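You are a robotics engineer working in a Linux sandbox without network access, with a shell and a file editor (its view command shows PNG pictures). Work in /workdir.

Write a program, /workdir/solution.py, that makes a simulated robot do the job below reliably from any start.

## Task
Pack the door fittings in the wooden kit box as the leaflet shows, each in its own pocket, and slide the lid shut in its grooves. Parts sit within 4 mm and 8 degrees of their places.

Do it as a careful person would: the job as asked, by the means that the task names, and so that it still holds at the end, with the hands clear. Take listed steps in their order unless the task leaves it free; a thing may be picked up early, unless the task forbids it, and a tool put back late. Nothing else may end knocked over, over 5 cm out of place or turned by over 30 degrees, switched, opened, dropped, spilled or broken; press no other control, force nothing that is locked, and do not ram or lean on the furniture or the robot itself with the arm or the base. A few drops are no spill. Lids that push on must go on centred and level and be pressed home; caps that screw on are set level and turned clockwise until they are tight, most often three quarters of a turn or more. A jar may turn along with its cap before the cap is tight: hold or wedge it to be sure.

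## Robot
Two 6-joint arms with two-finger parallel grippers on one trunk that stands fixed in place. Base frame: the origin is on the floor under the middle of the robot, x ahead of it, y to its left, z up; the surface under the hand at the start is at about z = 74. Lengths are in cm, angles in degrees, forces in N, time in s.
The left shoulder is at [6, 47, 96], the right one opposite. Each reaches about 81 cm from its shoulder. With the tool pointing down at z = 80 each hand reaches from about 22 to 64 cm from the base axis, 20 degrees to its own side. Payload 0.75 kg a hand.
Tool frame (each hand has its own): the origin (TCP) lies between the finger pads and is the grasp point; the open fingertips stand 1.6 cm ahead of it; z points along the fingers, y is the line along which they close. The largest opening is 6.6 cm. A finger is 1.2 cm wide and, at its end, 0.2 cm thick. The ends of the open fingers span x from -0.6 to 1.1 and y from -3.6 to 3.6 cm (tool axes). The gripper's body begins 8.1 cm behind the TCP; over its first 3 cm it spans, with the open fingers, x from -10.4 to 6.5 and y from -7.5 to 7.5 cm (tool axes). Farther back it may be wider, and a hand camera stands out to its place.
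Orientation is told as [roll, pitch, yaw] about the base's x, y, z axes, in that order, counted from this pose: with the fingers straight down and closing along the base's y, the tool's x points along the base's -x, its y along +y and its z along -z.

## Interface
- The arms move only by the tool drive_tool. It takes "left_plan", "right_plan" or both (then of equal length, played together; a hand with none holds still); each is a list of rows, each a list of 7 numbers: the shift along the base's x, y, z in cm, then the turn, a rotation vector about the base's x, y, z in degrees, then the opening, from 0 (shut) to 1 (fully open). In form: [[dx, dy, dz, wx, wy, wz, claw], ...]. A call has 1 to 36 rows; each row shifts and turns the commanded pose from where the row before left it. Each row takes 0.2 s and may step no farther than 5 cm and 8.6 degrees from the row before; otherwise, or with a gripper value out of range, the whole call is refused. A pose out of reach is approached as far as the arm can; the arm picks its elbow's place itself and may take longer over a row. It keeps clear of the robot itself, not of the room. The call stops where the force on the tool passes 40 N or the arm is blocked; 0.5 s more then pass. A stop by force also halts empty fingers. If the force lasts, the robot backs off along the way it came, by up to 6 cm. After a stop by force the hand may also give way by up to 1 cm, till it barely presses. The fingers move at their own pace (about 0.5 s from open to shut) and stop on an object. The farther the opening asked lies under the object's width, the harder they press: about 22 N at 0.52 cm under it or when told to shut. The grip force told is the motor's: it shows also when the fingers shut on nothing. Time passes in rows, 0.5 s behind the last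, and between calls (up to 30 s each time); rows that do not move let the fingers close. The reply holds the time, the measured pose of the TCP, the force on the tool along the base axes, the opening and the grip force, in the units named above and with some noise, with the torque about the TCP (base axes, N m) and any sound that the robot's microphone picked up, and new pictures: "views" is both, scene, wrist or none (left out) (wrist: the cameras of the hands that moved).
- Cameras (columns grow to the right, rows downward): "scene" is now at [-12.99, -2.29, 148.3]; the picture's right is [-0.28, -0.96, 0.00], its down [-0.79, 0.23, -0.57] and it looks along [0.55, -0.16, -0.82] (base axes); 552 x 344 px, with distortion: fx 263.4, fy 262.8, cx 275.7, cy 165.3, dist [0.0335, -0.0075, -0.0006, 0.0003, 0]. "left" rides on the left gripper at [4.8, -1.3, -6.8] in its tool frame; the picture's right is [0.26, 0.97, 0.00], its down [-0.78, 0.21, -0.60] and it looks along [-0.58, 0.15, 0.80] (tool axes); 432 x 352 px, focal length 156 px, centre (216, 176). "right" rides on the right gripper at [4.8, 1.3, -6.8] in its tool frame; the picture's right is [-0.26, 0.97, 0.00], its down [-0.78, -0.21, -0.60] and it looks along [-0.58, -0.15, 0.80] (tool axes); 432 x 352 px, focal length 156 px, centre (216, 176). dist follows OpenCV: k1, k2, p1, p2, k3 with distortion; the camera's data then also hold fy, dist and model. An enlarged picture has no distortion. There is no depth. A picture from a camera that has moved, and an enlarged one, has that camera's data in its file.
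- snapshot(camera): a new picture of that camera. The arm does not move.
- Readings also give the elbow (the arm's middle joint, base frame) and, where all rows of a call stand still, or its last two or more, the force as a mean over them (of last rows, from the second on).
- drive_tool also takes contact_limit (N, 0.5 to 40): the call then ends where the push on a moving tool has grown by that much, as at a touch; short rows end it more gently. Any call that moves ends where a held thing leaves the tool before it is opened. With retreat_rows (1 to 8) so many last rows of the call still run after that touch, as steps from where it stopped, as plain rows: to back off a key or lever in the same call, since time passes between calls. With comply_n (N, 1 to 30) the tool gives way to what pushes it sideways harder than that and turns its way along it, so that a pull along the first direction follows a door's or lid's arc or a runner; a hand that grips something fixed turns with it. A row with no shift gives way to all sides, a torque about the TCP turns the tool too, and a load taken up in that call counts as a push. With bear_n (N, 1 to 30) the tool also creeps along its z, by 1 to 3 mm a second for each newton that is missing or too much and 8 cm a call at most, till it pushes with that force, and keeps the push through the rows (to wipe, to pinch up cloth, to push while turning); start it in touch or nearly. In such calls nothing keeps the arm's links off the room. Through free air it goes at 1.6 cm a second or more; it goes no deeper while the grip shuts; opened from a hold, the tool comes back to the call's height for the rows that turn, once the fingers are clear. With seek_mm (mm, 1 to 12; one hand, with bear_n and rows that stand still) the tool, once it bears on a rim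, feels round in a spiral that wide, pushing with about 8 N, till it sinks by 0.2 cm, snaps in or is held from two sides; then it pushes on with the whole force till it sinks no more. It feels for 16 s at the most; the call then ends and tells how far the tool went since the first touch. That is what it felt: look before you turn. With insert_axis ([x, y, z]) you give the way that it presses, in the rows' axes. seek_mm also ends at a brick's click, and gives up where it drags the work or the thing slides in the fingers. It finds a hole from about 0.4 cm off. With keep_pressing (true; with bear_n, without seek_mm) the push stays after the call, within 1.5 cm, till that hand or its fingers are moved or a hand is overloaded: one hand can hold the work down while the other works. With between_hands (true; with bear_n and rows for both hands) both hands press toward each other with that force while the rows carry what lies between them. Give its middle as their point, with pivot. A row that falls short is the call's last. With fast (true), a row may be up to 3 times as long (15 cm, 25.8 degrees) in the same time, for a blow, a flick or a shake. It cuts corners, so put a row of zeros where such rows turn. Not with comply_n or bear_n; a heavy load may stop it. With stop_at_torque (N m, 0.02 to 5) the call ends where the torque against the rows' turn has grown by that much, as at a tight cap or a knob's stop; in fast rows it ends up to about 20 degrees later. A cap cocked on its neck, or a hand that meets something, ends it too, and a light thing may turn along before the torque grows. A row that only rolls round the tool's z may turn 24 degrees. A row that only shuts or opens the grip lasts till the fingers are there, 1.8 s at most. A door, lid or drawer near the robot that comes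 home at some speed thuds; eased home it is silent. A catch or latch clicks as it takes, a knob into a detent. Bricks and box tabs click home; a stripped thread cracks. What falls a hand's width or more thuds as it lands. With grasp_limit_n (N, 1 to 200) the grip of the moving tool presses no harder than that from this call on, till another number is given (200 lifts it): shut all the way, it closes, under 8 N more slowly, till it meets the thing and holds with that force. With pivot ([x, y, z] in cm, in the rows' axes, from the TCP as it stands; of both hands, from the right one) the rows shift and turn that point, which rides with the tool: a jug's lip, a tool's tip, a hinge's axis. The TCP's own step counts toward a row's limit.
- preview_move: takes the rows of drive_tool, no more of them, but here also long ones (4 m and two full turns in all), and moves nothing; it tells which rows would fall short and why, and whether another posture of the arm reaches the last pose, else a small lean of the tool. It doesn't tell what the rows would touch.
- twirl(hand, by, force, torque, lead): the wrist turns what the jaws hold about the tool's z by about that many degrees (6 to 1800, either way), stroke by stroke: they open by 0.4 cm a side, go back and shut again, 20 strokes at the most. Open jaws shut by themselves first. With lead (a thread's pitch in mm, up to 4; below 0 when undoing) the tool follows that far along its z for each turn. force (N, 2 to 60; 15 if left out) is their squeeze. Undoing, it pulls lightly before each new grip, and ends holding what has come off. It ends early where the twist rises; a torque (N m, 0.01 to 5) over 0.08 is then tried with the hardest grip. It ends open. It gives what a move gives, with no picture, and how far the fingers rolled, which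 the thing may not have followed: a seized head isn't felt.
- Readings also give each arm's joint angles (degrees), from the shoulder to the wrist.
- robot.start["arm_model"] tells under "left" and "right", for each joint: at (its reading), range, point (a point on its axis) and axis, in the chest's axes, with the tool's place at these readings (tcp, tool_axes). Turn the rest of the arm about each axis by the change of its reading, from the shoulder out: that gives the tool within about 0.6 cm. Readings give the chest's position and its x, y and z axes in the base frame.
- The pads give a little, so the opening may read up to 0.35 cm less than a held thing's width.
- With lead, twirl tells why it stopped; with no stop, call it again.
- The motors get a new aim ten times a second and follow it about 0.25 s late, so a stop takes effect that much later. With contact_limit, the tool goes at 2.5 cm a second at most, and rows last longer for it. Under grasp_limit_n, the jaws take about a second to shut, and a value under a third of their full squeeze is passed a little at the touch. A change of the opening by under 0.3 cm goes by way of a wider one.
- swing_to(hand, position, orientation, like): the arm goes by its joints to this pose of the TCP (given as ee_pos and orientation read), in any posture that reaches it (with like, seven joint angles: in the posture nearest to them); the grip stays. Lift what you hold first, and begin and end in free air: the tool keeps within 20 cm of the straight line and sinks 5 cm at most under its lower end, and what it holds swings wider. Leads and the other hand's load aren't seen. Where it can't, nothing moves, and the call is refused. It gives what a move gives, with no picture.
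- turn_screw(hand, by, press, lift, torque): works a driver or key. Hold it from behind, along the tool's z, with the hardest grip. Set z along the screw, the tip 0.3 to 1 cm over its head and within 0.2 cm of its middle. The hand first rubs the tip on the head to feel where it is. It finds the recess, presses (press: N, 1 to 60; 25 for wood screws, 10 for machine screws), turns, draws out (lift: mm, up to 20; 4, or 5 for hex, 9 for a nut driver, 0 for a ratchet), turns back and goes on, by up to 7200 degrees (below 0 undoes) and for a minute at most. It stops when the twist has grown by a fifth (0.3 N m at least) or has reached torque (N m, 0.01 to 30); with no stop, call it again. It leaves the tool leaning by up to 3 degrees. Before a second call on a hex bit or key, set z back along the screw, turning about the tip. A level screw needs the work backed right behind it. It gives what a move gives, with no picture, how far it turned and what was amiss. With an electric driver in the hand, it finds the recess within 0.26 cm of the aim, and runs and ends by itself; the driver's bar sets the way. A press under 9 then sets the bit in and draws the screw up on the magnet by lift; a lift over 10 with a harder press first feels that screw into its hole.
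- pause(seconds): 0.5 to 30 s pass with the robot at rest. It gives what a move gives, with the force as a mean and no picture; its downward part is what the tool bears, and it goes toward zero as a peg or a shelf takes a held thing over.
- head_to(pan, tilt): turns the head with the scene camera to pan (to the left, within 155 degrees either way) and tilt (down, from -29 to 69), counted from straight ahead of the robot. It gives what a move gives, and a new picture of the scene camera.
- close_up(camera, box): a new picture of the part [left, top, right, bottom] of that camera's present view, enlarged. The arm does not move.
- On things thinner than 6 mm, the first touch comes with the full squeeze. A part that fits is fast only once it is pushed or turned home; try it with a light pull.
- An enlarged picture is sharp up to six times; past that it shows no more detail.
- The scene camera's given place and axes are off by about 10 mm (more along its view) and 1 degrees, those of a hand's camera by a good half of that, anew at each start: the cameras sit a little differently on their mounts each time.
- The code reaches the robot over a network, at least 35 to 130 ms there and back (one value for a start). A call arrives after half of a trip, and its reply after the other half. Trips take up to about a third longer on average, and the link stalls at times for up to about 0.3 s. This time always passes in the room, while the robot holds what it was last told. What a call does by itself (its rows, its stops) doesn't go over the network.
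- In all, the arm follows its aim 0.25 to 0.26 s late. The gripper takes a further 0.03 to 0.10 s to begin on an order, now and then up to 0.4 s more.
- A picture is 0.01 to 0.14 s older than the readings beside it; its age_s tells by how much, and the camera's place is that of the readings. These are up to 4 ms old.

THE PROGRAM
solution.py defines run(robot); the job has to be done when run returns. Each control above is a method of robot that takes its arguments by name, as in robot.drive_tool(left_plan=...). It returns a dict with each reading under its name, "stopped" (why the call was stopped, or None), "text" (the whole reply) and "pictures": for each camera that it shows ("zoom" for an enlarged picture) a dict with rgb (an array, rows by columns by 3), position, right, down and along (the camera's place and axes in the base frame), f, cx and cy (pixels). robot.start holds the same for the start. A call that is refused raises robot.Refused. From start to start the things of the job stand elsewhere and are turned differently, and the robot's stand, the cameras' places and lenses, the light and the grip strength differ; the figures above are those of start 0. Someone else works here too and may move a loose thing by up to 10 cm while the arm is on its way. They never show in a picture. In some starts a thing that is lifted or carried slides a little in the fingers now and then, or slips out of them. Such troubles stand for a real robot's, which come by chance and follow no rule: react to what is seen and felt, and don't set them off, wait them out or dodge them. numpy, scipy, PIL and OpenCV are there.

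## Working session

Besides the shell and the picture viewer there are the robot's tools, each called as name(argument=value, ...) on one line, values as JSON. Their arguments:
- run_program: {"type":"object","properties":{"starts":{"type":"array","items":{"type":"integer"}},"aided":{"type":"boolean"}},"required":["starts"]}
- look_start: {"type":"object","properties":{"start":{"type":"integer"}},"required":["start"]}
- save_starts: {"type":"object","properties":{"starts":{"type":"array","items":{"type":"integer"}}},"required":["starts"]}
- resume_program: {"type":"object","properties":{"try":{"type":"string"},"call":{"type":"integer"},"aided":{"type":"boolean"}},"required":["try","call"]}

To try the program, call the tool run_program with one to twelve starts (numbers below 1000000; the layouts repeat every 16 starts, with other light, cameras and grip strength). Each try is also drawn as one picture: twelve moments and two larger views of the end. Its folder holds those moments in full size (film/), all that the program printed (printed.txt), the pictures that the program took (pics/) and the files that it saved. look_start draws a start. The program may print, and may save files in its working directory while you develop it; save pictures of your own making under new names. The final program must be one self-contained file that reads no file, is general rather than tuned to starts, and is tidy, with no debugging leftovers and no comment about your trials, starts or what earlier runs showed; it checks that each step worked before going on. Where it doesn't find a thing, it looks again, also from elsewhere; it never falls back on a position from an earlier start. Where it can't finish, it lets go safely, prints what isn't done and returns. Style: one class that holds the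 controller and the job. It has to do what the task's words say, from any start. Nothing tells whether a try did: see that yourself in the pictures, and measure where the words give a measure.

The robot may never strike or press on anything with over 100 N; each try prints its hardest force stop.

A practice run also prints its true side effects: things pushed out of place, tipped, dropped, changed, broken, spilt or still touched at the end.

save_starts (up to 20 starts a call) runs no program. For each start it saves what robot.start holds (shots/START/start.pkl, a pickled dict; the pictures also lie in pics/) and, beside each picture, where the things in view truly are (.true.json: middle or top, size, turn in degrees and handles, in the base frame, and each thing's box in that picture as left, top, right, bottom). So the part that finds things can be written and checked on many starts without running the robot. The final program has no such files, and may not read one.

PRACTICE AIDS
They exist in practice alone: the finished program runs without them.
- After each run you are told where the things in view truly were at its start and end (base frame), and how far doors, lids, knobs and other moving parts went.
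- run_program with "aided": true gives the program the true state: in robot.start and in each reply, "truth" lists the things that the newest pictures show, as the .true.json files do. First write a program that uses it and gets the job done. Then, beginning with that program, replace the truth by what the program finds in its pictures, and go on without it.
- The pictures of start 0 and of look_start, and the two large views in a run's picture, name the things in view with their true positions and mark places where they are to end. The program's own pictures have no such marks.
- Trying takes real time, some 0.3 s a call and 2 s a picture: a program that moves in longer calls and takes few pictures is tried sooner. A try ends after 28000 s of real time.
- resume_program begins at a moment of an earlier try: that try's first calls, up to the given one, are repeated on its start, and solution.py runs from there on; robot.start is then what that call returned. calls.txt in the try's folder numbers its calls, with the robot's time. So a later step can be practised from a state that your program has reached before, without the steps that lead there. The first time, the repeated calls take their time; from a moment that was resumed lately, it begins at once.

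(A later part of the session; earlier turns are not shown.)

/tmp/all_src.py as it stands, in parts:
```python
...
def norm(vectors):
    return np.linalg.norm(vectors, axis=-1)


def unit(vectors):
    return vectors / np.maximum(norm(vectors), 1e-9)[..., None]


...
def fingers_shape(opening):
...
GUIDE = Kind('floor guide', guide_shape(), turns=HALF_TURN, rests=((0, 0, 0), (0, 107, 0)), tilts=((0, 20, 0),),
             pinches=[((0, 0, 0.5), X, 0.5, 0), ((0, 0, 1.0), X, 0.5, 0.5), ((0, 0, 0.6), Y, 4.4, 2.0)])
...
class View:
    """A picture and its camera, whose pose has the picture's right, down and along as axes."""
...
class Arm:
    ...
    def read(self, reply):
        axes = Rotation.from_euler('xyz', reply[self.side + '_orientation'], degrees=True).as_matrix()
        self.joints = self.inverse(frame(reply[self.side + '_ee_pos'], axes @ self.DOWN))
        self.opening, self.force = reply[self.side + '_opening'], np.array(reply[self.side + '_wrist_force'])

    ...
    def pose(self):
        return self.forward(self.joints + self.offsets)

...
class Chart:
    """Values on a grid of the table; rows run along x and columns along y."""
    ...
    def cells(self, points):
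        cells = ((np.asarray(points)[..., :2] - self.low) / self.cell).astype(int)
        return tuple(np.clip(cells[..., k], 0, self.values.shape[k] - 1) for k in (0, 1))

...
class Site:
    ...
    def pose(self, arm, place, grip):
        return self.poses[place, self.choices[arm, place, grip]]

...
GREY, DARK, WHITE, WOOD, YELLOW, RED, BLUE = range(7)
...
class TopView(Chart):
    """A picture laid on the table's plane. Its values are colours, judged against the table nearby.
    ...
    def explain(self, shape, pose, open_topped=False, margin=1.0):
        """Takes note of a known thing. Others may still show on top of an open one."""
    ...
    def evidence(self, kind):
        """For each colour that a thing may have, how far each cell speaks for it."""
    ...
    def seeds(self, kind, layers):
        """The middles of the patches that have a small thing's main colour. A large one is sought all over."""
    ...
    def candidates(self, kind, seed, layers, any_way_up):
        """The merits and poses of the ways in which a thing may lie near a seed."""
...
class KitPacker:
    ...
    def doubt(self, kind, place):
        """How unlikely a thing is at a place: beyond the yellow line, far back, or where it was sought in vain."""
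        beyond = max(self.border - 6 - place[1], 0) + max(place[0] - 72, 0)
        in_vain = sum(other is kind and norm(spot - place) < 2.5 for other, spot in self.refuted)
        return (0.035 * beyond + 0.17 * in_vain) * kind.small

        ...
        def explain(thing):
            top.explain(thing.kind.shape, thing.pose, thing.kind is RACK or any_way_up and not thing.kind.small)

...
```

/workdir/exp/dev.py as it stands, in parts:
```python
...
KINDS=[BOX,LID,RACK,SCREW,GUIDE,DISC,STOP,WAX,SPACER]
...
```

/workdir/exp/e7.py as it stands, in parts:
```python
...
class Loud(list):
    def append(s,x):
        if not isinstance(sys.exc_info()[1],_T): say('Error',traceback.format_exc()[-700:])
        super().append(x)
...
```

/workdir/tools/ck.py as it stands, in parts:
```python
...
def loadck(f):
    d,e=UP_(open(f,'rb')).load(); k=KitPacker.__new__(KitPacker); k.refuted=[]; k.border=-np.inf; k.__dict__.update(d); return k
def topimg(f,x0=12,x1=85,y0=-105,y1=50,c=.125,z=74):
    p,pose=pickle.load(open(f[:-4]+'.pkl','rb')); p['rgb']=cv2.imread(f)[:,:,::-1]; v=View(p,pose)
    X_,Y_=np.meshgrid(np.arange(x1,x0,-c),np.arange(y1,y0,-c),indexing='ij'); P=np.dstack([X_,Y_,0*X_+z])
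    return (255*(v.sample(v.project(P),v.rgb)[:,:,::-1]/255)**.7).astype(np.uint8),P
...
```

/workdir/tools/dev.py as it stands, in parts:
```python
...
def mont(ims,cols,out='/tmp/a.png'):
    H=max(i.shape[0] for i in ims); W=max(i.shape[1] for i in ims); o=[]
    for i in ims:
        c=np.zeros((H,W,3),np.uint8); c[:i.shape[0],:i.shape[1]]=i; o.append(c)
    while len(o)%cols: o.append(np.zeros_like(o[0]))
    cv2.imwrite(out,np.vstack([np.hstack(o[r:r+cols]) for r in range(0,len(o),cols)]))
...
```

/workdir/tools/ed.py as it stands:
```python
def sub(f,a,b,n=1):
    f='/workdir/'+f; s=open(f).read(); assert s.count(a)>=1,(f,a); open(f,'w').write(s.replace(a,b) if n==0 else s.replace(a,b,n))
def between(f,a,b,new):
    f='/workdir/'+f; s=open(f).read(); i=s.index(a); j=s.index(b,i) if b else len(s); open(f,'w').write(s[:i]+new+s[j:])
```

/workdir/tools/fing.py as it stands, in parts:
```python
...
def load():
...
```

```bash
cd /workdir && grep -E "TOPPLE|TROUBLE|STOP|grip floor|set_down|drag|fit.*guide|stock|check_packing" runs/041_start134/out.txt | sed -E 's/(lid|box|spacer|disc|stop|pot|screw|rest):[0-9.]+ //g' | awk '/TOPPLE floor/{f=1} f' | cut -c1-170 | head -70; sed -n 1,95p src/g_finding.py; ls runs/041_start134/dbg/over*.png | tr '\n' ' '; ls runs/041_start134/pics | sed -n 1,5p
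```

```text
[158 430] TOPPLE floor guide [ 47.78 -30.42  80.18]
[159 432] TROUBLE toppled on purpose in ['persist', 'pack', 'pack', 'insert']
[168 447] stock guide:29.9[ 25.97 -13.5   74.77] lacking []
[170 477]     fit 170_530_guide 0.45 29 [ 0.51 -0.08  0.02  0.    0.02  0.12]
[170 477] TROUBLE there is no way to grip the floor guide in ['persist', 'pack', 'pack', 'take']
[174 481]     fit 174_531_guide 0.46 16 [ 0.33 -0.12  0.01  0.    0.01  0.19]
[174 481] TROUBLE the floor guide is not where it was in ['g', 'free_up', 'examine', 'sight']
[183 495] stock lacking [('floor guide', 1)]
[187 534]     fit 187_779_guide 0.31 31 [ 0.47 -0.96 -0.12  0.11 -0.18 17.82]
[187 534] TROUBLE the floor guide is not where it was in ['pack', 'take', 'examine', 'sight']
[197 553] stock lacking [('floor guide', 1)]
[202 596]     fit 202_1066_guide 0.23 24 [-0.7  -0.03 -0.04 -0.01  0.02 -0.45]
[202 596] TROUBLE the floor guide is not where it was in ['pack', 'take', 'examine', 'sight']
[211 612] stock guide:19.0[ 39.38 -17.15  74.77] lacking []
[211 612] TROUBLE there is no way to grip the floor guide in ['persist', 'pack', 'pack', 'take']
[216 629]     fit 216_1120_guide 0.01 1 [ 0.63  0.08  0.06 -0.   -0.01  1.02]
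[216 629] TROUBLE the floor guide is not where it was in ['g', 'free_up', 'examine', 'sight']
[225 643] stock lacking [('floor guide', 1)]
[231 696]     fit 231_1433_guide 0.14 14 [ 0.28  0.72 -0.05 -0.01  0.    1.28]
[231 696] TROUBLE the floor guide is not where it was in ['pack', 'take', 'examine', 'sight']
[240 712] stock lacking [('floor guide', 1)]
[287 826] TOPPLE track stop [ 50.53 -39.33  98.75]
[288 827] TROUBLE toppled on purpose in ['persist', 'pack', 'pack', 'insert']
[297 848] stock lacking [('floor guide', 1)]
[325 934]   set_down [ 50.62 -40.88  75.8 ] 180
[353 988] TOPPLE wax pot [ 50.49 -39.31  98.  ]
[354 989] TROUBLE toppled on purpose in ['persist', 'pack', 'pack', 'insert']
[363 1006] stock lacking [('floor guide', 1)]
[394 1091] TOPPLE wall spacer [39.55 18.92 79.51]
[395 1092] TROUBLE toppled on purpose in ['persist', 'pack', 'pack', 'insert']
[404 1107] stock spacer:13.3[32.71  6.01 77.3 ] lacking [('floor guide', 1)]
[414 1168] TROUBLE the wall spacer is not where it was in ['pack', 'take', 'examine', 'sight']
[423 1183] stock lacking [('floor guide', 1)]
[487 1312]   STOP stopped in row 21 (left hand): the held thing left the tool; the commanded pose is now the measured one
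[487 1312] TROUBLE stopped in row 21 (left hand): the held thing left the tool; the commanded pose is now the measured one in ['insert', 'insert', 'travel', 'follow']
[496 1326] stock lacking [('floor guide', 1)]
[517 1398]   check_packing empty 1 TRUE-OFF ['floor guide [21.8  18.29 -1.55] tilt 107']
[528 1454]     fit 528_3043_guide 0.25 66 [-0.79 -1.1  -0.11 -0.18 -0.12 15.76]
[528 1454] TROUBLE the floor guide is not where it was in ['pack', 'take', 'examine', 'sight']
[537 1467] stock lacking [('floor guide', 1)]
[547 1537] TROUBLE no further floor guide is to be found in ['persist', 'pack', 'pack', 'next_part']
[555 1547] stock guide:29.8[ 25.98 -13.53  74.77] lacking []
[557 1570]     fit 557_3626_guide 0.48 31 [ 0.55 -0.02  0.02  0.    0.02  0.01]
[558 1574]   STOP stopped in row 11 (right hand): the force on the tool passed its limit at 40 N (the readings are from after the stop); the commanded pose is now the mea
[558 1574] TROUBLE stopped in row 11 (right hand): the force on the tool passed its limit at 40 N (the readings are from after the stop); the commanded pose is now the me
[567 1588] stock guide:1.8[ 46.86 -32.69  75.7 ] lacking []
[569 1608]     fit 569_3788_guide 0.11 22 [ 0.43  0.04 -0.03  0.17  0.01  2.67]
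[569 1608] TROUBLE the floor guide is not where it was in ['pack', 'take', 'examine', 'sight']
[578 1620] stock lacking [('floor guide', 1)]
[584 1657]     fit 584_4005_guide 0.53 74 [ 0.06 -0.07 -0.06 -0.13  0.13  1.52]
[586 1662] TROUBLE the fingers missed the floor guide in ['pack', 'take', 'g', 'grip']
[596 1680] stock lacking [('floor guide', 1)]
[606 1746] TROUBLE no further floor guide is to be found in ['persist', 'pack', 'pack', 'next_part']
[614 1754] stock lacking [('floor guide', 1)]
[620 1791]     fit 620_4600_guide 0.42 107 [-0.   -0.07 -0.17 -0.26  0.11 -0.15]
[622 1796]   grip floor guide at [ 47.81 -34.83  74.77] right cost 20.3 tilt 46 final False op 5.2->4.32 held-plan [0.03 0.   0.07 0.   0.22 0.  ]
[624 1801]     fit 624_4601_guide 0.72 124 [-0.02  0.01  0.    1.6  -1.01 -0.3 ]
[624 1801]     fit 624_4602_guide 0.64 109 [-0.01 -0.03 -0.14  2.62 -2.   -0.19]
[627 1807]   set_down [ 50.12 -38.12  76.01] 60
[629 1812]     fit 629_4603_guide 0.71 126 [ 0.37  0.38 -0.03  0.25 -0.22  0.05]
[631 1817]   grip floor guide at [ 50.53 -37.78  75.7 ] right cost 1.2 tilt 0 final True op 2.2->0.51 held-plan [-0.06  0.    0.01  0.   -0.02  0.  ]
[633 1821]     fit 633_4605_guide 0.47 42 [ 0.01  0.02 -0.01  0.08 -0.2  -0.11]
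[633 1821]     fit 633_4606_guide 0.55 49 [ 0.01  0.02 -0.01 -0.23 -0.16 -0.07]
[635 1824]     fit 635_4608_guide 0.68 65 [ 0.    0.    0.   -0.06 -0.02 -0.1 ]
[635 1824]     fit 635_4609_guide 0.68 65 [ 0.01  0.   -0.01 -0.15  0.29 -0.16]
[638 1828]     fit 638_4611_guide 0.63 54 [ 0.   -0.01  0.01 -0.24  0.02 -0.  ]
[638 1828]     fit 638_4612_guide 0.67 70 [-0.08 -0.01  0.06 -0.63 -3.68 -0.02]
[643 1833]     fit 643_4614_guide 0.62 48 [ 0.01  0.    0.02 -0.22  0.05 -0.11]
[643 1833]     fit 643_4615_guide 0.38 30 [ 0.07  0.03 -0.35  0.04  2.14 -0.1 ]
[647 1839]     fit 647_4617_guide 0.75 97 [-0.02 -0.02 -0.04  1.91 -0.76  0.04]


# ---------------------------------------------------------------- finding things from above

GREY, DARK, WHITE, WOOD, YELLOW, RED, BLUE = range(7)
MAIN_COLOURS = {BOX: WOOD, LID: WOOD, RACK: WOOD, WAX: YELLOW, DISC: WHITE,
                STOP: DARK, SPACER: DARK, SCREW: DARK, GUIDE: GREY}


def colour_of(red, green, blue):
    """Sorts shares of the table's red, green and blue into a few colours."""
    light, tint = (red + green + blue) / 3, np.log((red + 0.04) / (np.maximum(blue, 0) + 0.04))
    return np.select([(red > 1.7 * green + 0.03) & (tint > 0.5), tint > 0.8, tint > 0.27, light < 0.48,
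                      tint < -0.2, light > 1.25], [RED, YELLOW, WOOD, DARK, BLUE, WHITE], GREY)


def blurred(values, weights, size):
    """The mean round each cell of those values whose weight is true."""
    step = max(1, int(size / 2))
    small = [cv2.GaussianBlur(cv2.resize(np.float32(part), None, fx=1 / step, fy=1 / step,
                                         interpolation=cv2.INTER_AREA), (0, 0), size / step)
             for part in (values * weights[..., None], weights)]
    overall = values[weights].mean(0) if weights.any() else values.mean((0, 1))
    mean = (small[0] + 1e-7 * overall) / (small[1][..., None] + 1e-7)
    return cv2.resize(np.float32(mean), weights.shape[::-1], interpolation=cv2.INTER_LINEAR)


def grown(mask, cells):
    cells = int(round(cells))
    disk = cv2.getStructuringElement(cv2.MORPH_ELLIPSE, (2 * abs(cells) + 1,) * 2)
    return (cv2.dilate if cells > 0 else cv2.erode)(mask.astype(np.uint8), disk) > 0


def patches(mask, least):
    """The connected parts of a mask that have at least a number of cells."""
    labels = ndimage.label(mask)[0]
    return mask & (np.bincount(labels.ravel()) >= least)[labels]


def hull_of(mask):
    hull = cv2.convexHull(np.argwhere(mask)[:, ::-1].astype(np.int32))
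    return cv2.fillConvexPoly(np.zeros(mask.shape, np.uint8), hull, 1) > 0


class TopView(Chart):
    """A picture laid on the table's plane. Its values are colours, judged against the table nearby.

    Unknown cells tell nothing about further things: they lie off the table or show a known thing.
    """
    DOUBT = 0.35

    def __init__(self, view, low, high, cell, table=None):
        super().__init__(low, high, cell, 0)
        self.view, self.origin, self.scene = view, view.pose[:3, 3], []
        self.points = np.dstack([self.spots(), np.full(self.values.shape, TABLE_Z)])
        pixels = view.project(self.points)
        self.shown = view.inside(pixels, 1)
        self.rgb = view.sample(pixels, cv2.GaussianBlur(view.rgb, (0, 0), 0.5)) + 1
        self.table = None if table is None else table.at(self.points) > 0
        self.find_table()
        self.cards = self.find_cards()
        self.covered = np.zeros_like(self.table)
        self.unknown = ~grown(self.table & self.shown, -0.2 / cell) | self.cards

    def find_table(self):
        """Spreads out from the commonest grey, following the light, to find the bare table."""
        x, y, _ = np.moveaxis(self.points, -1, 0)
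        middle, given = (np.abs(x - 48) < 18) & (np.abs(y + 7) < 36) & self.shown, self.table is not None
        shade = np.median(self.rgb[middle & (np.ptp(self.rgb, axis=2) < 0.3 * self.rgb.mean(2))], axis=0)
        for _ in range(8):
            red, green, blue = np.moveaxis(self.rgb / shade, -1, 0)
            self.values, self.light = colour_of(red, green, blue), np.log((red + green + blue) / 3)
            plain = (np.abs(np.log(red / blue)) < 0.11) & (np.abs(self.light) < 0.17) & self.shown
            yellow = (self.values == YELLOW) & (self.light > -0.25)
            self.line = grown(yellow & grown(yellow.sum(0, keepdims=True) * self.cell > 9, 2), 0.5 / self.cell)
            core = grown(plain | self.line, -1)
            labels = ndimage.label(core)[0]
            areas = np.r_[0, np.bincount(labels[middle], minlength=2)[1:]] * self.cell ** 2
            self.bare = grown(labels == areas.argmax(), 1)
            if not given:
                self.table = self.squared(self.bare | grown(np.isin(labels, np.flatnonzero(areas > 20)), 1))
            self.plain = grown(patches(core & self.table, 8 / self.cell ** 2), 1)
            shade = blurred(self.rgb, self.plain & ~self.line, 3.5 / self.cell)

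    def squared(self, mask):
        """All behind the straight part of a mask's front edge, and right of a left edge that is square to it."""
        spots, columns, votes = self.spots(), np.flatnonzero(mask.any(0))[::4], []
        front = spots[mask.argmax(0)[columns], columns]
        for yaw in np.arange(-10, 10.1, 0.2):
            depths = front @ rot((0, 0, yaw))[:2, 0]
            support = np.exp(-((depths[:, None] - depths) / 0.3) ** 2).sum(1)
            votes.append((support.max(), yaw, depths[support.argmax()]))
        _, yaw, edge = max(votes)
        spots = spots @ rot((0, 0, yaw))[:2, :2]
        return (spots[..., 0] >= edge - self.cell) & (spots[..., 1] <= spots[mask][:, 1].max())
runs/041_start134/dbg/over168.png runs/041_start134/dbg/over183.png runs/041_start134/dbg/over197.png runs/041_start134/dbg/over211.png runs/041_start134/dbg/over225.png runs/041_start134/dbg/over240.png runs/041_start134/dbg/over297.png runs/041_start134/dbg/over34.png runs/041_start134/dbg/over363.png runs/041_start134/dbg/over404.png runs/041_start134/dbg/over423.png runs/041_start134/dbg/over496.png runs/041_start134/dbg/over537.png runs/041_start134/dbg/over555.png runs/041_start134/dbg/over567.png runs/041_start134/dbg/over578.png runs/041_start134/dbg/over596.png runs/041_start134/dbg/over614.png runs/041_start134/dbg/over7.png runs/041_start134/dbg/over73.png 000_left.json
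000_left.png
000_right.json
000_right.png
000_scene.json
```

```bash
cd /workdir && cat tools/fitv.py | head -30; cat > /tmp/v.py <<'E'
import sys; sys.argv=sys.argv[:1]
exec(open('/workdir/tools/ck.py').read())
ims=[]
for r,o in (('041_start134',168),('041_start131',187),('041_start132',170),('041_start133',217),('041_start135',151),('041_start134',614)):
    im,P=topimg(f'runs/{r}/dbg/over{o}.png',22,68,-58,-6,.1); ims.append(im)
mont(ims,3)
E
python3 /tmp/v.py
```

```text
# usage: fitv.py cols scale run:tag ...   draws fits
exec(open('/workdir/tools/dev.py').read())
KINDS=[BOX,LID,RACK,SCREW,GUIDE,DISC,STOP,WAX,SPACER]
def shp(n): return KINDS[n].shape if isinstance(n,int) else HAND_BULK if n==-1 else FOREARM_BULK if n==-2 else PLATFORM if n==-3 else fingers_shape(n)
def loadfit(spec):
    r,t=spec.split(':'); f=sorted(glob.glob(f'/workdir/runs/{r}/dbg/{t}*.pkl'))[0]
    views,n,guess,spread,others,pose=pickle.load(open(f,'rb'))
    return [View(p,T) for p,T in views],shp(n),guess,spread,[(shp(a),b) for a,b in others],pose
if __name__=='__main__':
    ims=[]
    for spec in sys.argv[3:]:
        raw=spec.endswith('!'); spec=spec.rstrip('!')
        V,sh,guess,spread,others,pose=loadfit(spec)
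        ims.append(draw(V[-1],[] if raw else [(sh,pose,others)],float(sys.argv[2]),gain=float(os.environ.get('G',1.8))))
    mont(ims,int(sys.argv[1]))
```

View /tmp/a.png

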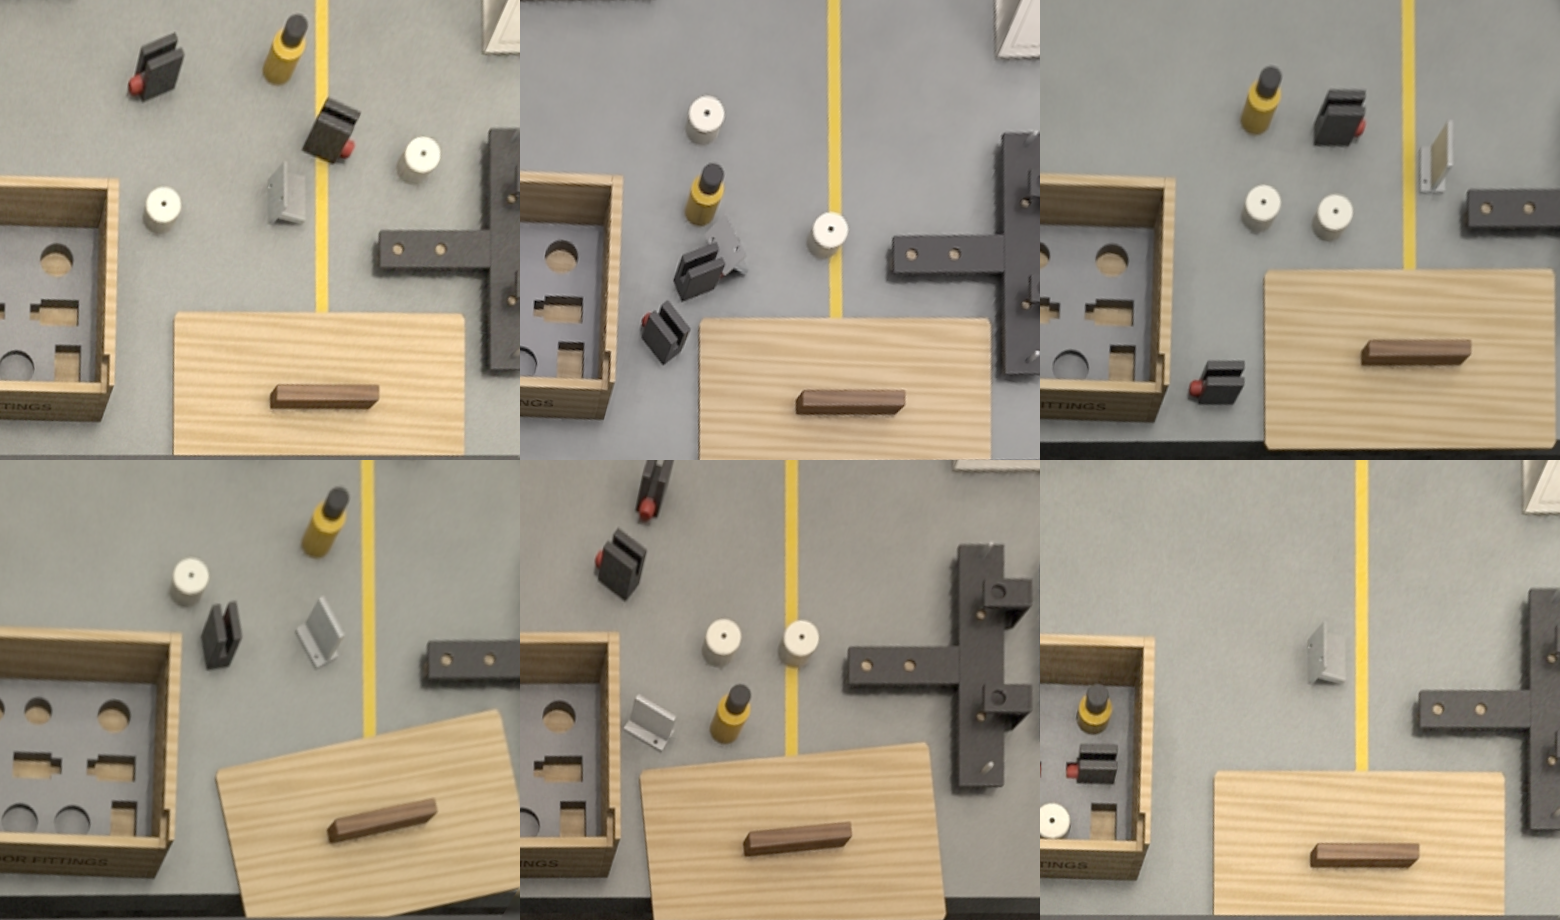

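```bash
cd /workdir && cat > tools/gd.py <<'E'
# gd.py kind run:from:to ... -> candidates for a kind in all overviews / search views between two calls
import sys; A=sys.argv[1:]; sys.argv=sys.argv[:1]
exec(open('/workdir/tools/ck.py').read())
import json,time
kind=eval(A[0]); FOUND={}
_F=Fit
class Fit(_F):
    def __init__(s,*a,**k): super().__init__(*a,**k); FOUND[tuple(np.round(s.pose[:3,3],3))]=(s.found,s.share)
def pic(r,n,side):
    f=glob.glob(f'runs/{r}/pics/{n:03d}_{side}.png')
    if not f: return None
    j=json.load(open(f[0][:-4]+'.json')); return j,cv2.imread(f[0])[:,:,::-1]
def cases(spec):
    r,a,b=spec.split(':'); a,b=int(a),int(b); log=pickle.load(open(f'runs/{r}/dbg/log.pkl','rb'))
    cks=sorted(int(f.split('ck')[-1][:-4]) for f in glob.glob(f'runs/{r}/dbg/ck*.pkl'))
    return r,a,b,log,cks
if __name__=='x':
    r,a,b,log,cks=cases(A[1]); print(cks); print([(n,name,[k for k in kw if 'plan' in k],kw.get('views')) for n,name,kw,rep in log if a<=n<=b]); print(sorted(os.listdir(f'runs/{r}/pics'))[300:312]); print(open(sorted(glob.glob(f'runs/{r}/pics/*right.json'))[20]).read()[:900])
E
python3 tools/gd.py GUIDE 041_start133:208:218; grep -n "def look" -A14 src/h_control.py | head -50; grep -n "class View" -A22 src/d_vision.py; grep -n "class Fit" -A125 src/d_vision.py
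```

```text
[34, 65, 100, 132, 149, 166, 200, 217, 230, 248, 264, 284, 300, 318, 345, 361, 384, 403, 420, 437, 448, 465, 499]
[(208, 'drive_tool', ['right_plan'], 'none'), (209, 'drive_tool', ['left_plan'], 'none'), (210, 'drive_tool', ['right_plan'], 'none'), (211, 'drive_tool', ['right_plan'], 'wrist'), (212, 'drive_tool', ['right_plan'], 'none'), (213, 'head_to', [], None), (214, 'close_up', [], None), (215, 'close_up', [], None), (216, 'close_up', [], None), (217, 'close_up', [], None), (218, 'drive_tool', ['left_plan'], 'none')]
['289_zoom.json', '289_zoom.png', '290_right.json', '290_right.png', '291_zoom.json', '291_zoom.png', '294_right.json', '294_right.png', '295_zoom.json', '295_zoom.png', '298_right.json', '298_right.png']
{"position": [34.54, -19.49, 87.18], "right": [-0.3095, -0.9506, 0.0245], "down": [-0.7708, 0.2659, 0.579], "along": [-0.5569, 0.1603, -0.8149], "f": 155.6, "cx": 216.0, "cy": 176.0, "age_s": 0.078}
164:    def look(self, arm):
165-        """The hand camera's view, from the picture that came with the last move or from a new one."""
166-        if self.picture is None:
167-            self.send(arm, np.array([arm.aim]), look=True)
168-        picture, self.picture = self.picture, None
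169-        return View(picture, arm.camera)
170-
171:    def look_closer(self, arm, wide, point, zoom):
172-        """An enlarged picture around a point of a wide view."""
173-        half = wide.size / (2 * zoom)
174-        middle = np.clip(wide.project(point), half, wide.size - half)
175-        box = [int(round(edge)) for edge in np.r_[middle - half, middle + half]]
176-        return View(self.robot.close_up(camera=arm.side, box=box)['pictures']['zoom'], wide.pose)
177-
178-    def backdrop(self, arm, thing, correction=np.eye(4)):
179-        """The shapes and poses of all that may hide a thing from a hand camera, or stand behind it."""
180-        scene = [(other.kind.shape, correction @ other.pose) for other in self.things
181-                 if other is not thing and other is not arm.load and norm(other.place - thing.place) < 26]
182-        if arm.load not in (None, thing):
183-            scene.append((arm.load.kind.shape, arm.pose @ arm.held))
184-        return scene + [(fingers_shape(arm.opening), arm.pose)]
10:class View:
11-    """A picture and its camera, whose pose has the picture's right, down and along as axes."""
12-
13-    def __init__(self, picture, pose=None):
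14-        self.picture, self.pose = picture, told_pose(picture) if pose is None else pose
15-        self.focal = np.array([picture['f'], picture.get('fy', picture['f'])], float)
16-        self.centre = np.array([picture['cx'], picture['cy']], float)
17-        self.dist = picture.get('dist')
18-        self.rgb = np.asarray(picture['rgb'], np.float32)
19-        self.size = np.array(self.rgb.shape[1::-1])
20-        red, _, blue = self.rgb.transpose(2, 0, 1)
21-        light = self.rgb.mean(2)
22-        grey = (light > np.percentile(light, 40)) & (np.abs(red - blue) < 0.3 * light)
23-        balance = np.median(red[grey] / blue[grey]) if grey.sum() > 500 else 1.08
24-        self.channels = np.dstack([light, red - balance * blue]).astype(np.float32)
25-
26-    def around(self, points, margin=25):
27-        """The part of the view that shows some points."""
28-        pixels, part = self.project(points), copy.copy(self)
29-        low = np.clip(pixels.min(0) - margin, 0, self.size - 8).astype(int)
30-        high = np.clip(pixels.max(0) + margin, low + 8, self.size).astype(int)
31-        part.rgb, part.channels = (image[low[1]:high[1], low[0]:high[0]] for image in (self.rgb, self.channels))
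32-        part.centre, part.size = self.centre - low, high - low
148:class Fit:
149-    """The pose of a shape that best lays its edges on those in the views.
150-
151-    spread holds the standard deviations of the guess, as a nudge, or a matrix whose columns are
152-    independent nudges. Afterwards share is the part of the expected edge points that were found,
153-    and information the inverse covariance that the pictures alone give.
154-    """
155-
156-    def __init__(self, views, shape, guess, spread, others=(), start=None, sweep=True):
157-        self.views, self.shape, self.others, self.guess = views, shape, others, guess
158-        self.spread = np.diag(spread) if np.ndim(spread) == 1 else spread
159-        self.pose = guess if start is None else start
160-        self.share, self.found, self.information = 0.0, 0, np.zeros((6, 6))
161-        if sweep:
162-            self.sweep()
163-        self.refine()
164-
165-    def outlines(self, most):
166-        outlines = [Outline(view, self.shape, self.pose, self.others, most) for view in self.views]
167-        return [outline for outline in outlines if len(outline.points) > 3]
168-
169-    def sweep(self):
170-        """Draws poses about the guess, in rounds that narrow, and keeps the best."""
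171-        random = np.random.default_rng(0)
172-        centres, width = np.zeros((1, 6)), 1.2
173-        outlines = self.outlines(220)
174-        if not outlines:
175-            return
176-        motions = [outline.motion(self.pose)[1] @ self.spread for outline in outlines]
177-        travel = [np.sqrt((motion ** 2).sum((1, 2)).mean()) for motion in motions]
178-        stiffness = sum(np.einsum('nij,nik->jk', m, m) / len(m) / t ** 2 for m, t in zip(motions, travel))
179-        strengths, ways = np.linalg.eigh(stiffness / len(motions))
180-        for _ in range(7):
181-            sizes = np.minimum(width / np.sqrt(np.maximum(strengths / strengths[-1], 1e-6)), 1.1)
182-            draws = centres[np.arange(1200) % len(centres)] + (random.normal(size=(1200, 6)) * sizes) @ ways.T
183-            draws[:len(centres)] = centres
184-            blurs = [np.clip(0.25 * width * t, 1.0, 6.0) for t in travel]
185-            merit = sum(o.scores(self.pose, draws @ self.spread.T, o.view.slopes(blur))
186-                        for o, blur in zip(outlines, blurs))
187-            merit -= 0.002 * sum(len(o.points) for o in outlines) * (draws ** 2).sum(1)
188-            centres = draws[np.argsort(-merit)[:10]]
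189-            if width * max(travel) < 2.5:
190-                break
191-            width *= 0.45
192-        self.pose = nudged(self.pose, self.spread @ centres[0])
193-
194-    def refine(self):
195-        prior = np.linalg.inv(self.spread @ self.spread.T + 1e-10 * np.eye(6))
196-        for round_, reach in enumerate((6, 4, 4, 3, 3, 2, 2)):
197-            if round_ % 3 == 0:
198-                outlines = self.outlines(900)
199-            if not outlines:
200-                self.share, self.found = 0.0, 0
201-                return
202-            rows, offsets, strengths = [], [], []
203-            for outline in outlines:
204-                pixels, motion = outline.motion(self.pose)
205-                offset, strength = outline.search(pixels, reach)
206-                rows.append(np.einsum('ni,nij->nj', outline.across, motion))
207-                offsets.append(offset)
208-                strengths.append(strength)
209-            rows, offsets, strengths = np.vstack(rows), np.concatenate(offsets), np.concatenate(strengths)
210-            trust = np.clip((strengths - 0.12) / 0.3, 0, 1)
211-            step = np.zeros(6)
212-            for _ in range(4):
213-                miss = offsets - rows @ step
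214-                weights = trust / (1 + (miss / (0.3 * reach)) ** 2) ** 2
215-                self.information = (rows.T * weights) @ rows
216-                step = np.linalg.solve(self.information + prior,
217-                                       (rows.T * weights) @ offsets + prior @ gap(self.guess, self.pose))
218-            self.pose = nudged(self.pose, step)
219-        found = (np.abs(miss) < 1.2) & (strengths > 0.2)
220-        self.found, self.share = int(found.sum()), found.mean()
221-
222-    def redness(self, piece):
223-        """Above zero if the views are red where a piece of the shape should show, and below zero if they are not."""
224-        points, total = carry(self.pose, 0.6 * piece.corners + 0.4 * piece.middle), 0.0
225-        for view in self.views:
226-            origin, pixels = view.pose[:3, 3], view.project(points)
227-            _, look = cast([(self.shape, self.pose)] + list(self.others), origin, unit(points - origin))
228-            red, green, blue = view.sample(pixels[None], view.rgb)[0].T
229-            shown = view.inside(pixels) & (look[:, 1] > look[:, 0])
230-            total += np.mean(shown * ((red + blue - 2 * green) / (red + green + blue + 10) - 0.1))
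231-        return total
```

```bash
cd /workdir && cat > tools/gd.py <<'E'
# gd.py run ... -> guide candidates in all overviews / search views, saved to /tmp/gd_RUN.pkl
import sys; A=sys.argv[1:]; sys.argv=sys.argv[:1]
exec(open('/workdir/tools/ck.py').read())
import json,time,re
kind=GUIDE
def frames(r):
    log=pickle.load(open(f'runs/{r}/dbg/log.pkl','rb')); L={n:(name,kw,rep) for n,name,kw,rep in log}
    cks=sorted(int(f.split('ck')[-1][:-4]) for f in glob.glob(f'runs/{r}/dbg/ck*.pkl'))
    out=open(f'runs/{r}/out.txt').read()
    done=[int(m) for m in re.findall(r'\[(\d+) \d+\]   inspect floor guide seated True',out)]; done=done[-1] if done else 9999
    def truth(n):
        for m in sorted(L,key=lambda m:abs(m-n)+.5*(m<n)):
            T=[t for t in L[m][2].get('truth') or [] if 'guide' in t['name']]
            if T: return T[0]
    F=[('over',int(f.split('over')[-1][:-4])) for f in glob.glob(f'runs/{r}/dbg/over*.png')]
    for e in [int(m) for m in re.findall(r'\[(\d+) \d+\]   search floor guide',out)]:
        n=e
        while n in L and L[n][0]=='drive_tool':
            if L[n][1].get('views')=='wrist': F.append(('hand',n))
            n-=1
    for what,n in sorted(set(F),key=lambda f:f[1]):
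        later=[c for c in cks if c>=n]
        if n>=done or not later or n<20: continue
        k=loadck(f'runs/{r}/dbg/ck{later[0]}.pkl'); k.things=[t for t in k.things if t.kind is not kind]
        if what=='over':
            f=f'runs/{r}/dbg/over{n}.png'; p,pose=pickle.load(open(f[:-4]+'.pkl','rb')); p['rgb']=cv2.imread(f)[:,:,::-1]
            top=TopView(View(p,pose),(18,-68),(84,52),0.15,k.table)
        else:
            side='left' if 'left_plan' in L[n][1] else 'right'; arm=k.arms[side=='right']; arm.read(L[n][2])
            if abs(arm.pose[2,3]-90)>1.5: continue
            f=f'runs/{r}/pics/{n:03d}_{side}.png'; p=json.load(open(f[:-4]+'.json')); p['rgb']=cv2.imread(f)[:,:,::-1]
            mid=arm.pose[:2,3]+3*unit(arm.pose[:2,3]-arm.shoulder[:2])
            top=TopView(View(p,arm.camera),mid-(18,28),mid+18,.15,k.table); top.explain(fingers_shape(arm.opening),arm.pose,margin=60)
        for t in k.things: top.explain(t.kind.shape,t.pose,not t.kind.small)
        yield what,n,k,top,truth(n)
_F=Fit; LAST={}
class Fit(_F):
    def __init__(s,*a,**k): super().__init__(*a,**k); LAST[tuple(s.pose[:3,3])]=s
if __name__=='x' and A:
  for r in A:
    rows=[]
    for what,n,k,top,t in frames(r):
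        t0=time.time(); layers=top.evidence(kind); C=[]; seeds=top.seeds(kind,layers)
        for seed in seeds:
            for merit,pose in top.candidates(kind,tuple(seed),layers,True):
                f=LAST[tuple(pose[:3,3])]; d=norm(pose[:3,3]-t['centre']); side=pose[2,2]<.5
                ok=d<1.0 and side==(t['tilt']>50)
                C.append(dict(merit=merit,share=f.share,found=f.found,pose=pose,d=d,ok=ok,side=side,doubt=k.doubt(kind,pose[:3,3])*0))
        C.sort(key=lambda c:-c['merit']); seen=top.shown[top.cells(np.array(t['centre']))] and norm(top.points[top.cells(np.array(t['centre']))][:2]-t['centre'][:2])<1
        fm=lambda c:f"{c['merit']:.2f}/{c['share']:.2f}/{c['found']}{'s' if c['side'] else 'u'}@{c['d']:.0f}" if c else '-'
        good=next((c for c in C if c['ok']),None); bad=next((c for c in C if not c['ok']),None)
        if seen or (bad and bad['merit']>1.15): print(r[4:],what,n,'tilt',t['tilt'],'in view' if seen else 'away','TRUE',fm(good),'FALSE',fm(bad),len(seeds),f'{time.time()-t0:.0f}s',flush=True)
        rows.append((what,n,t,C))
    pickle.dump(rows,open(f'/tmp/gd_{r}.pkl','wb'))
E
(timeout 570 python3 tools/gd.py 041_start133 041_start135 041_start132 041_start130 041_start131 > /tmp/g1.txt 2>&1 &) ; timeout 570 python3 tools/gd.py 041_start134 > /tmp/g2.txt 2>&1; sleep 5; cat /tmp/g1.txt /tmp/g2.txt
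```

```text
start133 over 34 tilt 0 in view TRUE 1.60/0.77/166u@0 FALSE 1.25/0.83/10s@54 25 14s
start133 over 65 tilt 0 in view TRUE 1.44/0.68/160u@0 FALSE 1.16/0.49/100s@1 22 12s
start134 over 34 tilt 0 in view TRUE 1.55/0.79/178u@1 FALSE 1.20/0.50/88s@1 29 16s
start134 over 73 tilt 0 in view TRUE 1.62/0.81/185u@1 FALSE 1.18/0.48/84s@1 32 16s
Traceback (most recent call last):
  File "/workdir/tools/gd.py", line 42, in <module>
    for what,n,k,top,t in frames(r):
                          ~~~~~~^^^
  File "/workdir/tools/gd.py", line 31, in frames
    f=f'runs/{r}/pics/{n:03d}_{side}.png'; p=json.load(open(f[:-4]+'.json')); p['rgb']=cv2.imread(f)[:,:,::-1]
                                                       ~~~~^^^^^^^^^^^^^^^^
FileNotFoundError: [Errno 2] No such file or directory: 'runs/041_start134/pics/162_right.json'
```

```bash
cd /workdir && pkill -f tools/gd.py; ls runs/041_start134/pics | sed -n '195,225p' | grep png | tr '\n' ' '; sed -n 155,166p runs/041_start134/calls.txt | cut -c1-160; python3 - <<'E'
import pickle,glob,os
log=pickle.load(open('/workdir/runs/041_start134/dbg/log.pkl','rb'))
c=0
P=sorted({int(os.path.basename(f)[:3]) for f in glob.glob('/workdir/runs/041_start134/pics/*.png')})
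N=[n for n,name,kw,rep in log if name in('close_up','head_to','snapshot') or kw.get('views','none')!='none']
print(len(P),len(N),P[:20],N[:20])
E
```

```text
196_zoom.png 197_zoom.png 198_zoom.png 199_right.png 201_zoom.png 204_right.png 205_zoom.png 208_right.png 210_scene.png 211_zoom.png 212_zoom.png 213_zoom.png 214_zoom.png 217_right.png 218_right.png 155 423.5 s drive_tool
156 424.6 s drive_tool
157 428.7 s drive_tool
158 430.2 s drive_tool
159 431.8 s drive_tool
160 432.6 s drive_tool
161 434.1 s drive_tool
162 437.7 s drive_tool
163 445.6 s drive_tool
164 446.7 s head_to
165 446.9 s close_up
166 447.2 s close_up
401 400 [0, 4, 5, 6, 7, 8, 9, 11, 12, 14, 15, 17, 18, 20, 25, 26, 27, 29, 30, 32] [3, 4, 5, 6, 7, 8, 9, 10, 11, 12, 13, 14, 15, 18, 19, 20, 21, 22, 23, 24]
```

```bash
cd /workdir && python3 - <<'E'
exec(open('/workdir/tools/ed.py').read())
sub('tools/gd.py',"    out=open(","    PN=dict(zip([n for n,name,kw,rep in log if name in('close_up','head_to','snapshot') or kw.get('views','none')!='none'],sorted({int(os.path.basename(f)[:3]) for f in glob.glob(f'runs/{r}/pics/*.png')})[1:]))\n    out=open(")
sub('tools/gd.py',"{n:03d}_{side}","{PN[n]:03d}_{side}")
sub('tools/gd.py',"or n<20: continue","or n<100: continue")
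E
(timeout 570 python3 tools/gd.py 041_start133 041_start135 041_start132 041_start130 041_start131 > /tmp/g1.txt 2>&1 &) ; timeout 570 python3 tools/gd.py 041_start134 > /tmp/g2.txt 2>&1; sleep 5; cat /tmp/g1.txt /tmp/g2.txt
```

```text
start133 over 132 tilt 0 in view TRUE 1.45/0.69/162u@0 FALSE 1.15/0.42/84s@1 29 16s
start133 hand 211 tilt 0 in view TRUE - FALSE 1.63/0.76/29s@17 11 6s
start133 over 217 tilt 0 in view TRUE 1.22/0.49/119u@0 FALSE 1.09/0.70/59s@45 25 12s
start133 hand 224 tilt 0 in view TRUE 1.45/0.69/172u@0 FALSE 1.18/0.44/92s@1 5 2s
start133 over 230 tilt 0 in view TRUE 1.20/0.47/116u@0 FALSE 1.05/0.64/29s@48 26 13s
start135 hand 145 tilt 0 in view TRUE - FALSE 1.25/0.65/72s@3 4 2s
start135 over 151 tilt 0 in view TRUE 1.33/0.53/136u@0 FALSE 1.30/0.53/125s@1 35 17s
start135 over 164 tilt 0 in view TRUE 1.32/0.53/136u@0 FALSE 1.31/0.55/137s@1 38 18s
start132 hand 164 tilt 0 in view TRUE 1.15/0.59/123u@1 FALSE 1.13/0.56/83s@7 6 3s
start132 over 170 tilt 0 in view TRUE 0.97/0.57/124u@1 FALSE 1.02/0.61/28s@33 27 14s
start132 hand 173 tilt 0 in view TRUE - FALSE 1.32/0.56/85u@36 8 3s
start132 over 187 tilt 0 in view TRUE - FALSE 1.00/0.60/30s@58 26 14s
start132 hand 190 tilt 0 in view TRUE - FALSE 1.12/0.42/89s@31 7 3s
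start132 hand 191 tilt 0 in view TRUE 1.39/0.62/163u@1 FALSE 1.15/0.63/120s@1 4 2s
start130 hand 171 tilt 0 in view TRUE - FALSE 1.20/0.53/132s@10 5 2s
start130 over 177 tilt 0 in view TRUE 1.53/0.76/158u@0 FALSE 1.23/0.51/49s@3 18 8s
start130 hand 198 tilt 0 in view TRUE - FALSE 0.85/0.43/32s@16 6 3s
start130 over 204 tilt 0 in view TRUE 1.48/0.71/175u@0 FALSE 1.21/0.53/115s@1 16 7s
start131 hand 181 tilt 137 in view TRUE - FALSE 1.17/0.62/52s@31 8 4s
start131 over 187 tilt 137 in view TRUE - FALSE 1.12/0.74/80s@22 30 15s
start131 hand 189 tilt 137 in view TRUE - FALSE - 4 3s
start131 hand 190 tilt 137 away TRUE - FALSE 1.25/0.47/76u@29 5 2s
start131 over 204 tilt 137 in view TRUE - FALSE 1.14/0.75/80s@22 27 15s
start131 hand 206 tilt 137 in view TRUE - FALSE 0.85/0.40/38u@5 4 2s
start131 hand 207 tilt 137 away TRUE - FALSE 1.17/0.44/74u@29 4 2s
start131 hand 208 tilt 137 in view TRUE - FALSE 1.19/0.46/108s@30 6 4s
start131 hand 210 tilt 137 away TRUE - FALSE 1.19/0.58/75s@31 6 3s
start131 over 222 tilt 137 in view TRUE - FALSE 1.13/0.74/78s@22 28 16s
start131 hand 224 tilt 137 in view TRUE - FALSE 0.85/0.42/32u@5 4 3s
start131 hand 225 tilt 137 away TRUE - FALSE 1.16/0.45/74u@29 5 2s
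start131 hand 226 tilt 137 in view TRUE - FALSE 1.47/1.00/21u@29 7 4s
start131 hand 228 tilt 137 away TRUE - FALSE 1.19/0.58/75s@31 6 3s
start131 over 240 tilt 137 in view TRUE - FALSE 1.02/0.62/30s@41 30 15s
start131 hand 242 tilt 137 in view TRUE - FALSE - 4 2s
start131 hand 243 tilt 137 away TRUE - FALSE 1.19/0.43/74u@29 5 3s
start131 hand 244 tilt 137 in view TRUE - FALSE 1.25/0.61/63s@32 6 3s
start131 hand 245 tilt 137 away TRUE - FALSE 1.30/0.79/27s@14 5 2s
start131 hand 252 tilt 137 in view TRUE - FALSE 1.16/0.54/86u@1 3 1s
start131 over 259 tilt 137 in view TRUE - FALSE 1.13/0.76/57s@38 31 16s
start131 hand 261 tilt 137 in view TRUE - FALSE - 4 2s
start131 hand 262 tilt 137 away TRUE - FALSE 1.29/0.53/83u@29 3 1s
start131 over 276 tilt 137 in view TRUE - FALSE 1.04/0.44/104s@29 29 16s
start131 over 329 tilt 107 in view TRUE 1.48/0.79/179s@1 FALSE 1.16/0.76/57s@41 29 15s
start131 over 390 tilt 107 in view TRUE 1.50/0.78/178s@1 FALSE 1.24/0.83/85s@41 26 12s
start131 over 438 tilt 107 in view TRUE 1.49/0.77/177s@1 FALSE 1.19/0.78/83s@36 28 14s
start134 hand 162 tilt 107 in view TRUE - FALSE 0.98/0.60/27s@20 4 2s
start134 over 168 tilt 107 in view TRUE - FALSE 1.21/0.77/33s@30 30 16s
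start134 over 183 tilt 107 in view TRUE - FALSE 1.19/0.74/29s@30 36 20s
start134 hand 185 tilt 107 away TRUE - FALSE 1.27/0.41/49u@18 1 0s
start134 over 197 tilt 107 in view TRUE - FALSE 1.21/0.77/33s@30 35 17s
start134 hand 200 tilt 107 away TRUE 1.10/0.45/31s@1 FALSE 1.24/0.40/31s@1 5 2s
start134 hand 205 tilt 107 in view TRUE - FALSE 1.26/0.73/37s@17 8 3s
start134 over 211 tilt 107 in view TRUE - FALSE 1.04/0.63/31s@49 33 16s
start134 hand 219 tilt 107 in view TRUE - FALSE - 3 1s
start134 over 225 tilt 107 in view TRUE - FALSE 1.20/0.75/33s@30 35 18s
start134 hand 227 tilt 107 away TRUE - FALSE 1.32/0.45/45u@18 1 1s
start134 hand 228 tilt 107 away TRUE - FALSE 1.28/0.47/33s@1 5 2s
start134 hand 229 tilt 107 in view TRUE 1.37/0.63/112s@1 FALSE 1.30/0.63/63s@27 5 3s
start134 hand 234 tilt 107 in view TRUE 1.47/0.70/127s@1 FALSE 1.23/0.53/115s@26 7 3s
start134 over 240 tilt 107 in view TRUE - FALSE 1.19/0.75/33s@30 34 19s
start134 over 297 tilt 107 in view TRUE - FALSE 1.22/0.78/32s@30 37 19s
start134 over 363 tilt 107 in view TRUE - FALSE 1.20/0.76/31s@30 31 17s
start134 over 404 tilt 107 in view TRUE - FALSE 1.14/0.75/33s@30 36 19s
start134 over 423 tilt 107 in view TRUE - FALSE 1.04/0.64/29s@30 32 18s
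start134 over 496 tilt 107 in view TRUE - FALSE 1.06/0.67/29s@30 28 14s
start134 hand 521 tilt 107 in view TRUE 1.26/0.55/99s@1 FALSE 1.29/0.63/62s@27 5 3s
start134 hand 523 tilt 107 away TRUE - FALSE 1.17/0.61/64s@27 6 4s
start134 hand 526 tilt 107 away TRUE - FALSE 1.36/0.58/139s@61 7 4s
start134 hand 531 tilt 107 away TRUE - FALSE 1.25/0.56/151s@68 6 3s
start134 over 537 tilt 107 in view TRUE - FALSE 1.12/0.56/49s@39 29 16s
start134 hand 540 tilt 107 away TRUE - FALSE 1.25/0.48/33s@1 3 1s
start134 hand 541 tilt 107 in view TRUE 1.30/0.56/101s@1 FALSE 1.29/0.55/131s@26 5 3s
start134 hand 542 tilt 107 away TRUE - FALSE 1.21/0.48/114s@33 6 3s
start134 hand 543 tilt 107 away TRUE - FALSE 1.21/0.62/64s@27 6 3s
start134 over 555 tilt 107 in view TRUE - FALSE 1.23/0.79/33s@30 28 14s
start134 over 567 tilt 107 in view TRUE - FALSE 1.25/0.42/96u@2 27 15s
start134 hand 572 tilt 107 in view TRUE 1.27/0.61/90s@1 FALSE 1.13/0.50/93s@12 5 3s
start134 over 578 tilt 107 in view TRUE - FALSE 1.23/0.41/93u@2 25 13s
start134 hand 582 tilt 107 in view TRUE 1.26/0.54/97s@1 FALSE 1.29/0.63/63s@27 5 2s
start134 hand 590 tilt 107 in view TRUE 1.38/0.62/112s@1 FALSE 1.28/0.57/60s@23 6 3s
start134 over 596 tilt 107 in view TRUE - FALSE 1.10/0.69/29s@31 25 13s
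start134 hand 599 tilt 107 away TRUE - FALSE 1.24/0.42/30s@1 4 2s
start134 hand 600 tilt 107 in view TRUE 1.27/0.55/99s@1 FALSE 1.29/0.54/128s@26 5 3s
start134 hand 601 tilt 107 away TRUE - FALSE 1.24/0.50/120s@33 6 2s
start134 hand 602 tilt 107 away TRUE - FALSE 1.15/0.59/63s@27 7 4s
start134 over 614 tilt 107 in view TRUE - FALSE 1.12/0.72/28s@30 25 12s
start134 hand 618 tilt 107 in view TRUE 1.24/0.51/92s@1 FALSE 1.27/0.63/63s@27 5 3s
```

```bash
cd /workdir && pkill -f tools/gd.py; cat > /tmp/mk.py <<'E'
import sys; RUNS=sys.argv[1:]; sys.argv=sys.argv[:1]
exec(open('/workdir/tools/gd.py').read())
os.makedirs('/workdir/exp/gd',exist_ok=True)
for r in RUNS:
    for what,n,k,top,t in frames(r):
        if r.endswith('131') and 190<n<276 and n not in (226,245,252): continue
        if r.endswith('134') and what=='over' and n not in (168,297,567,614): continue
        v=top.view; p={a:b for a,b in v.picture.items() if a!='rgb'}; p['rgb']=np.uint8(v.rgb)
        pickle.dump(dict(what=what,p=p,pose=v.pose,low=top.low,high=top.low+.15*np.array(top.values.shape)-.01,table=(k.table.low,k.table.cell,k.table.values),border=k.border,
          things=[(KINDS.index(x.kind),x.pose) for x in k.things],fingers=None if what=='over' else (6.6,top.scene[0][1]),t=t),open(f'/workdir/exp/gd/{r[9:]}_{n:03d}.pkl','wb'))
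E
sed -i 's/or n<100: continue/or n<20: continue/' tools/gd.py; (python3 /tmp/mk.py 041_start130 041_start131 041_start132 041_start133 &  python3 /tmp/mk.py 041_start134 041_start135; wait); ls exp/gd | wc -l
cat > tools/gd2.py <<'E'
import sys; B=sys.argv[1:]; sys.argv=sys.argv[:1]
exec(open('/workdir/tools/gd.py').read())
def load(name):
    d=pickle.load(open(f'/workdir/exp/gd/{name}.pkl','rb')); low,cell,val=d['table']; tb=Chart(low,low,cell,0); tb.values=val
    top=TopView(View(d['p'],d['pose']),d['low'],d['high'],.15,tb)
    if d['fingers']: top.explain(fingers_shape(6.6),d['fingers'][1],margin=60)
    for i,pose in d['things']: top.explain(KINDS[i].shape,pose,not KINDS[i].small)
    return top,d
E
cat > /tmp/v.py <<'E'
exec(open('/workdir/tools/gd2.py').read())
ims=[]
for n in B:
    top,d=load(n); c=np.array(d['t']['centre']); c=top.origin+(c-top.origin)*(74-top.origin[2])/(c[2]-top.origin[2]); i,j=top.cells(c); w=np.s_[max(i-40,0):i+40,max(j-40,0):j+40]
    ev=top.evidence(GUIDE)[GREY]
    def sq(a): o=np.zeros((80,80,3),np.uint8); o[:a.shape[0],:a.shape[1]]=np.clip(a,0,255) if a.ndim==3 else np.clip(a,0,255)[...,None]; return cv2.resize(o[::-1,::-1],None,fx=2.4,fy=2.4,interpolation=cv2.INTER_NEAREST)
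    ims.append(np.vstack([sq(top.rgb[w][...,::-1]*1.3),sq(128+400*top.light[w]),sq(100+150*ev[w])]))
mont(ims,8)
E
python3 /tmp/v.py 134_168 134_162 134_205 134_521 132_170 132_164 133_211 133_217 135_145 135_151 130_171 130_198 131_181 131_187 134_219 132_190
```

```text
93
```

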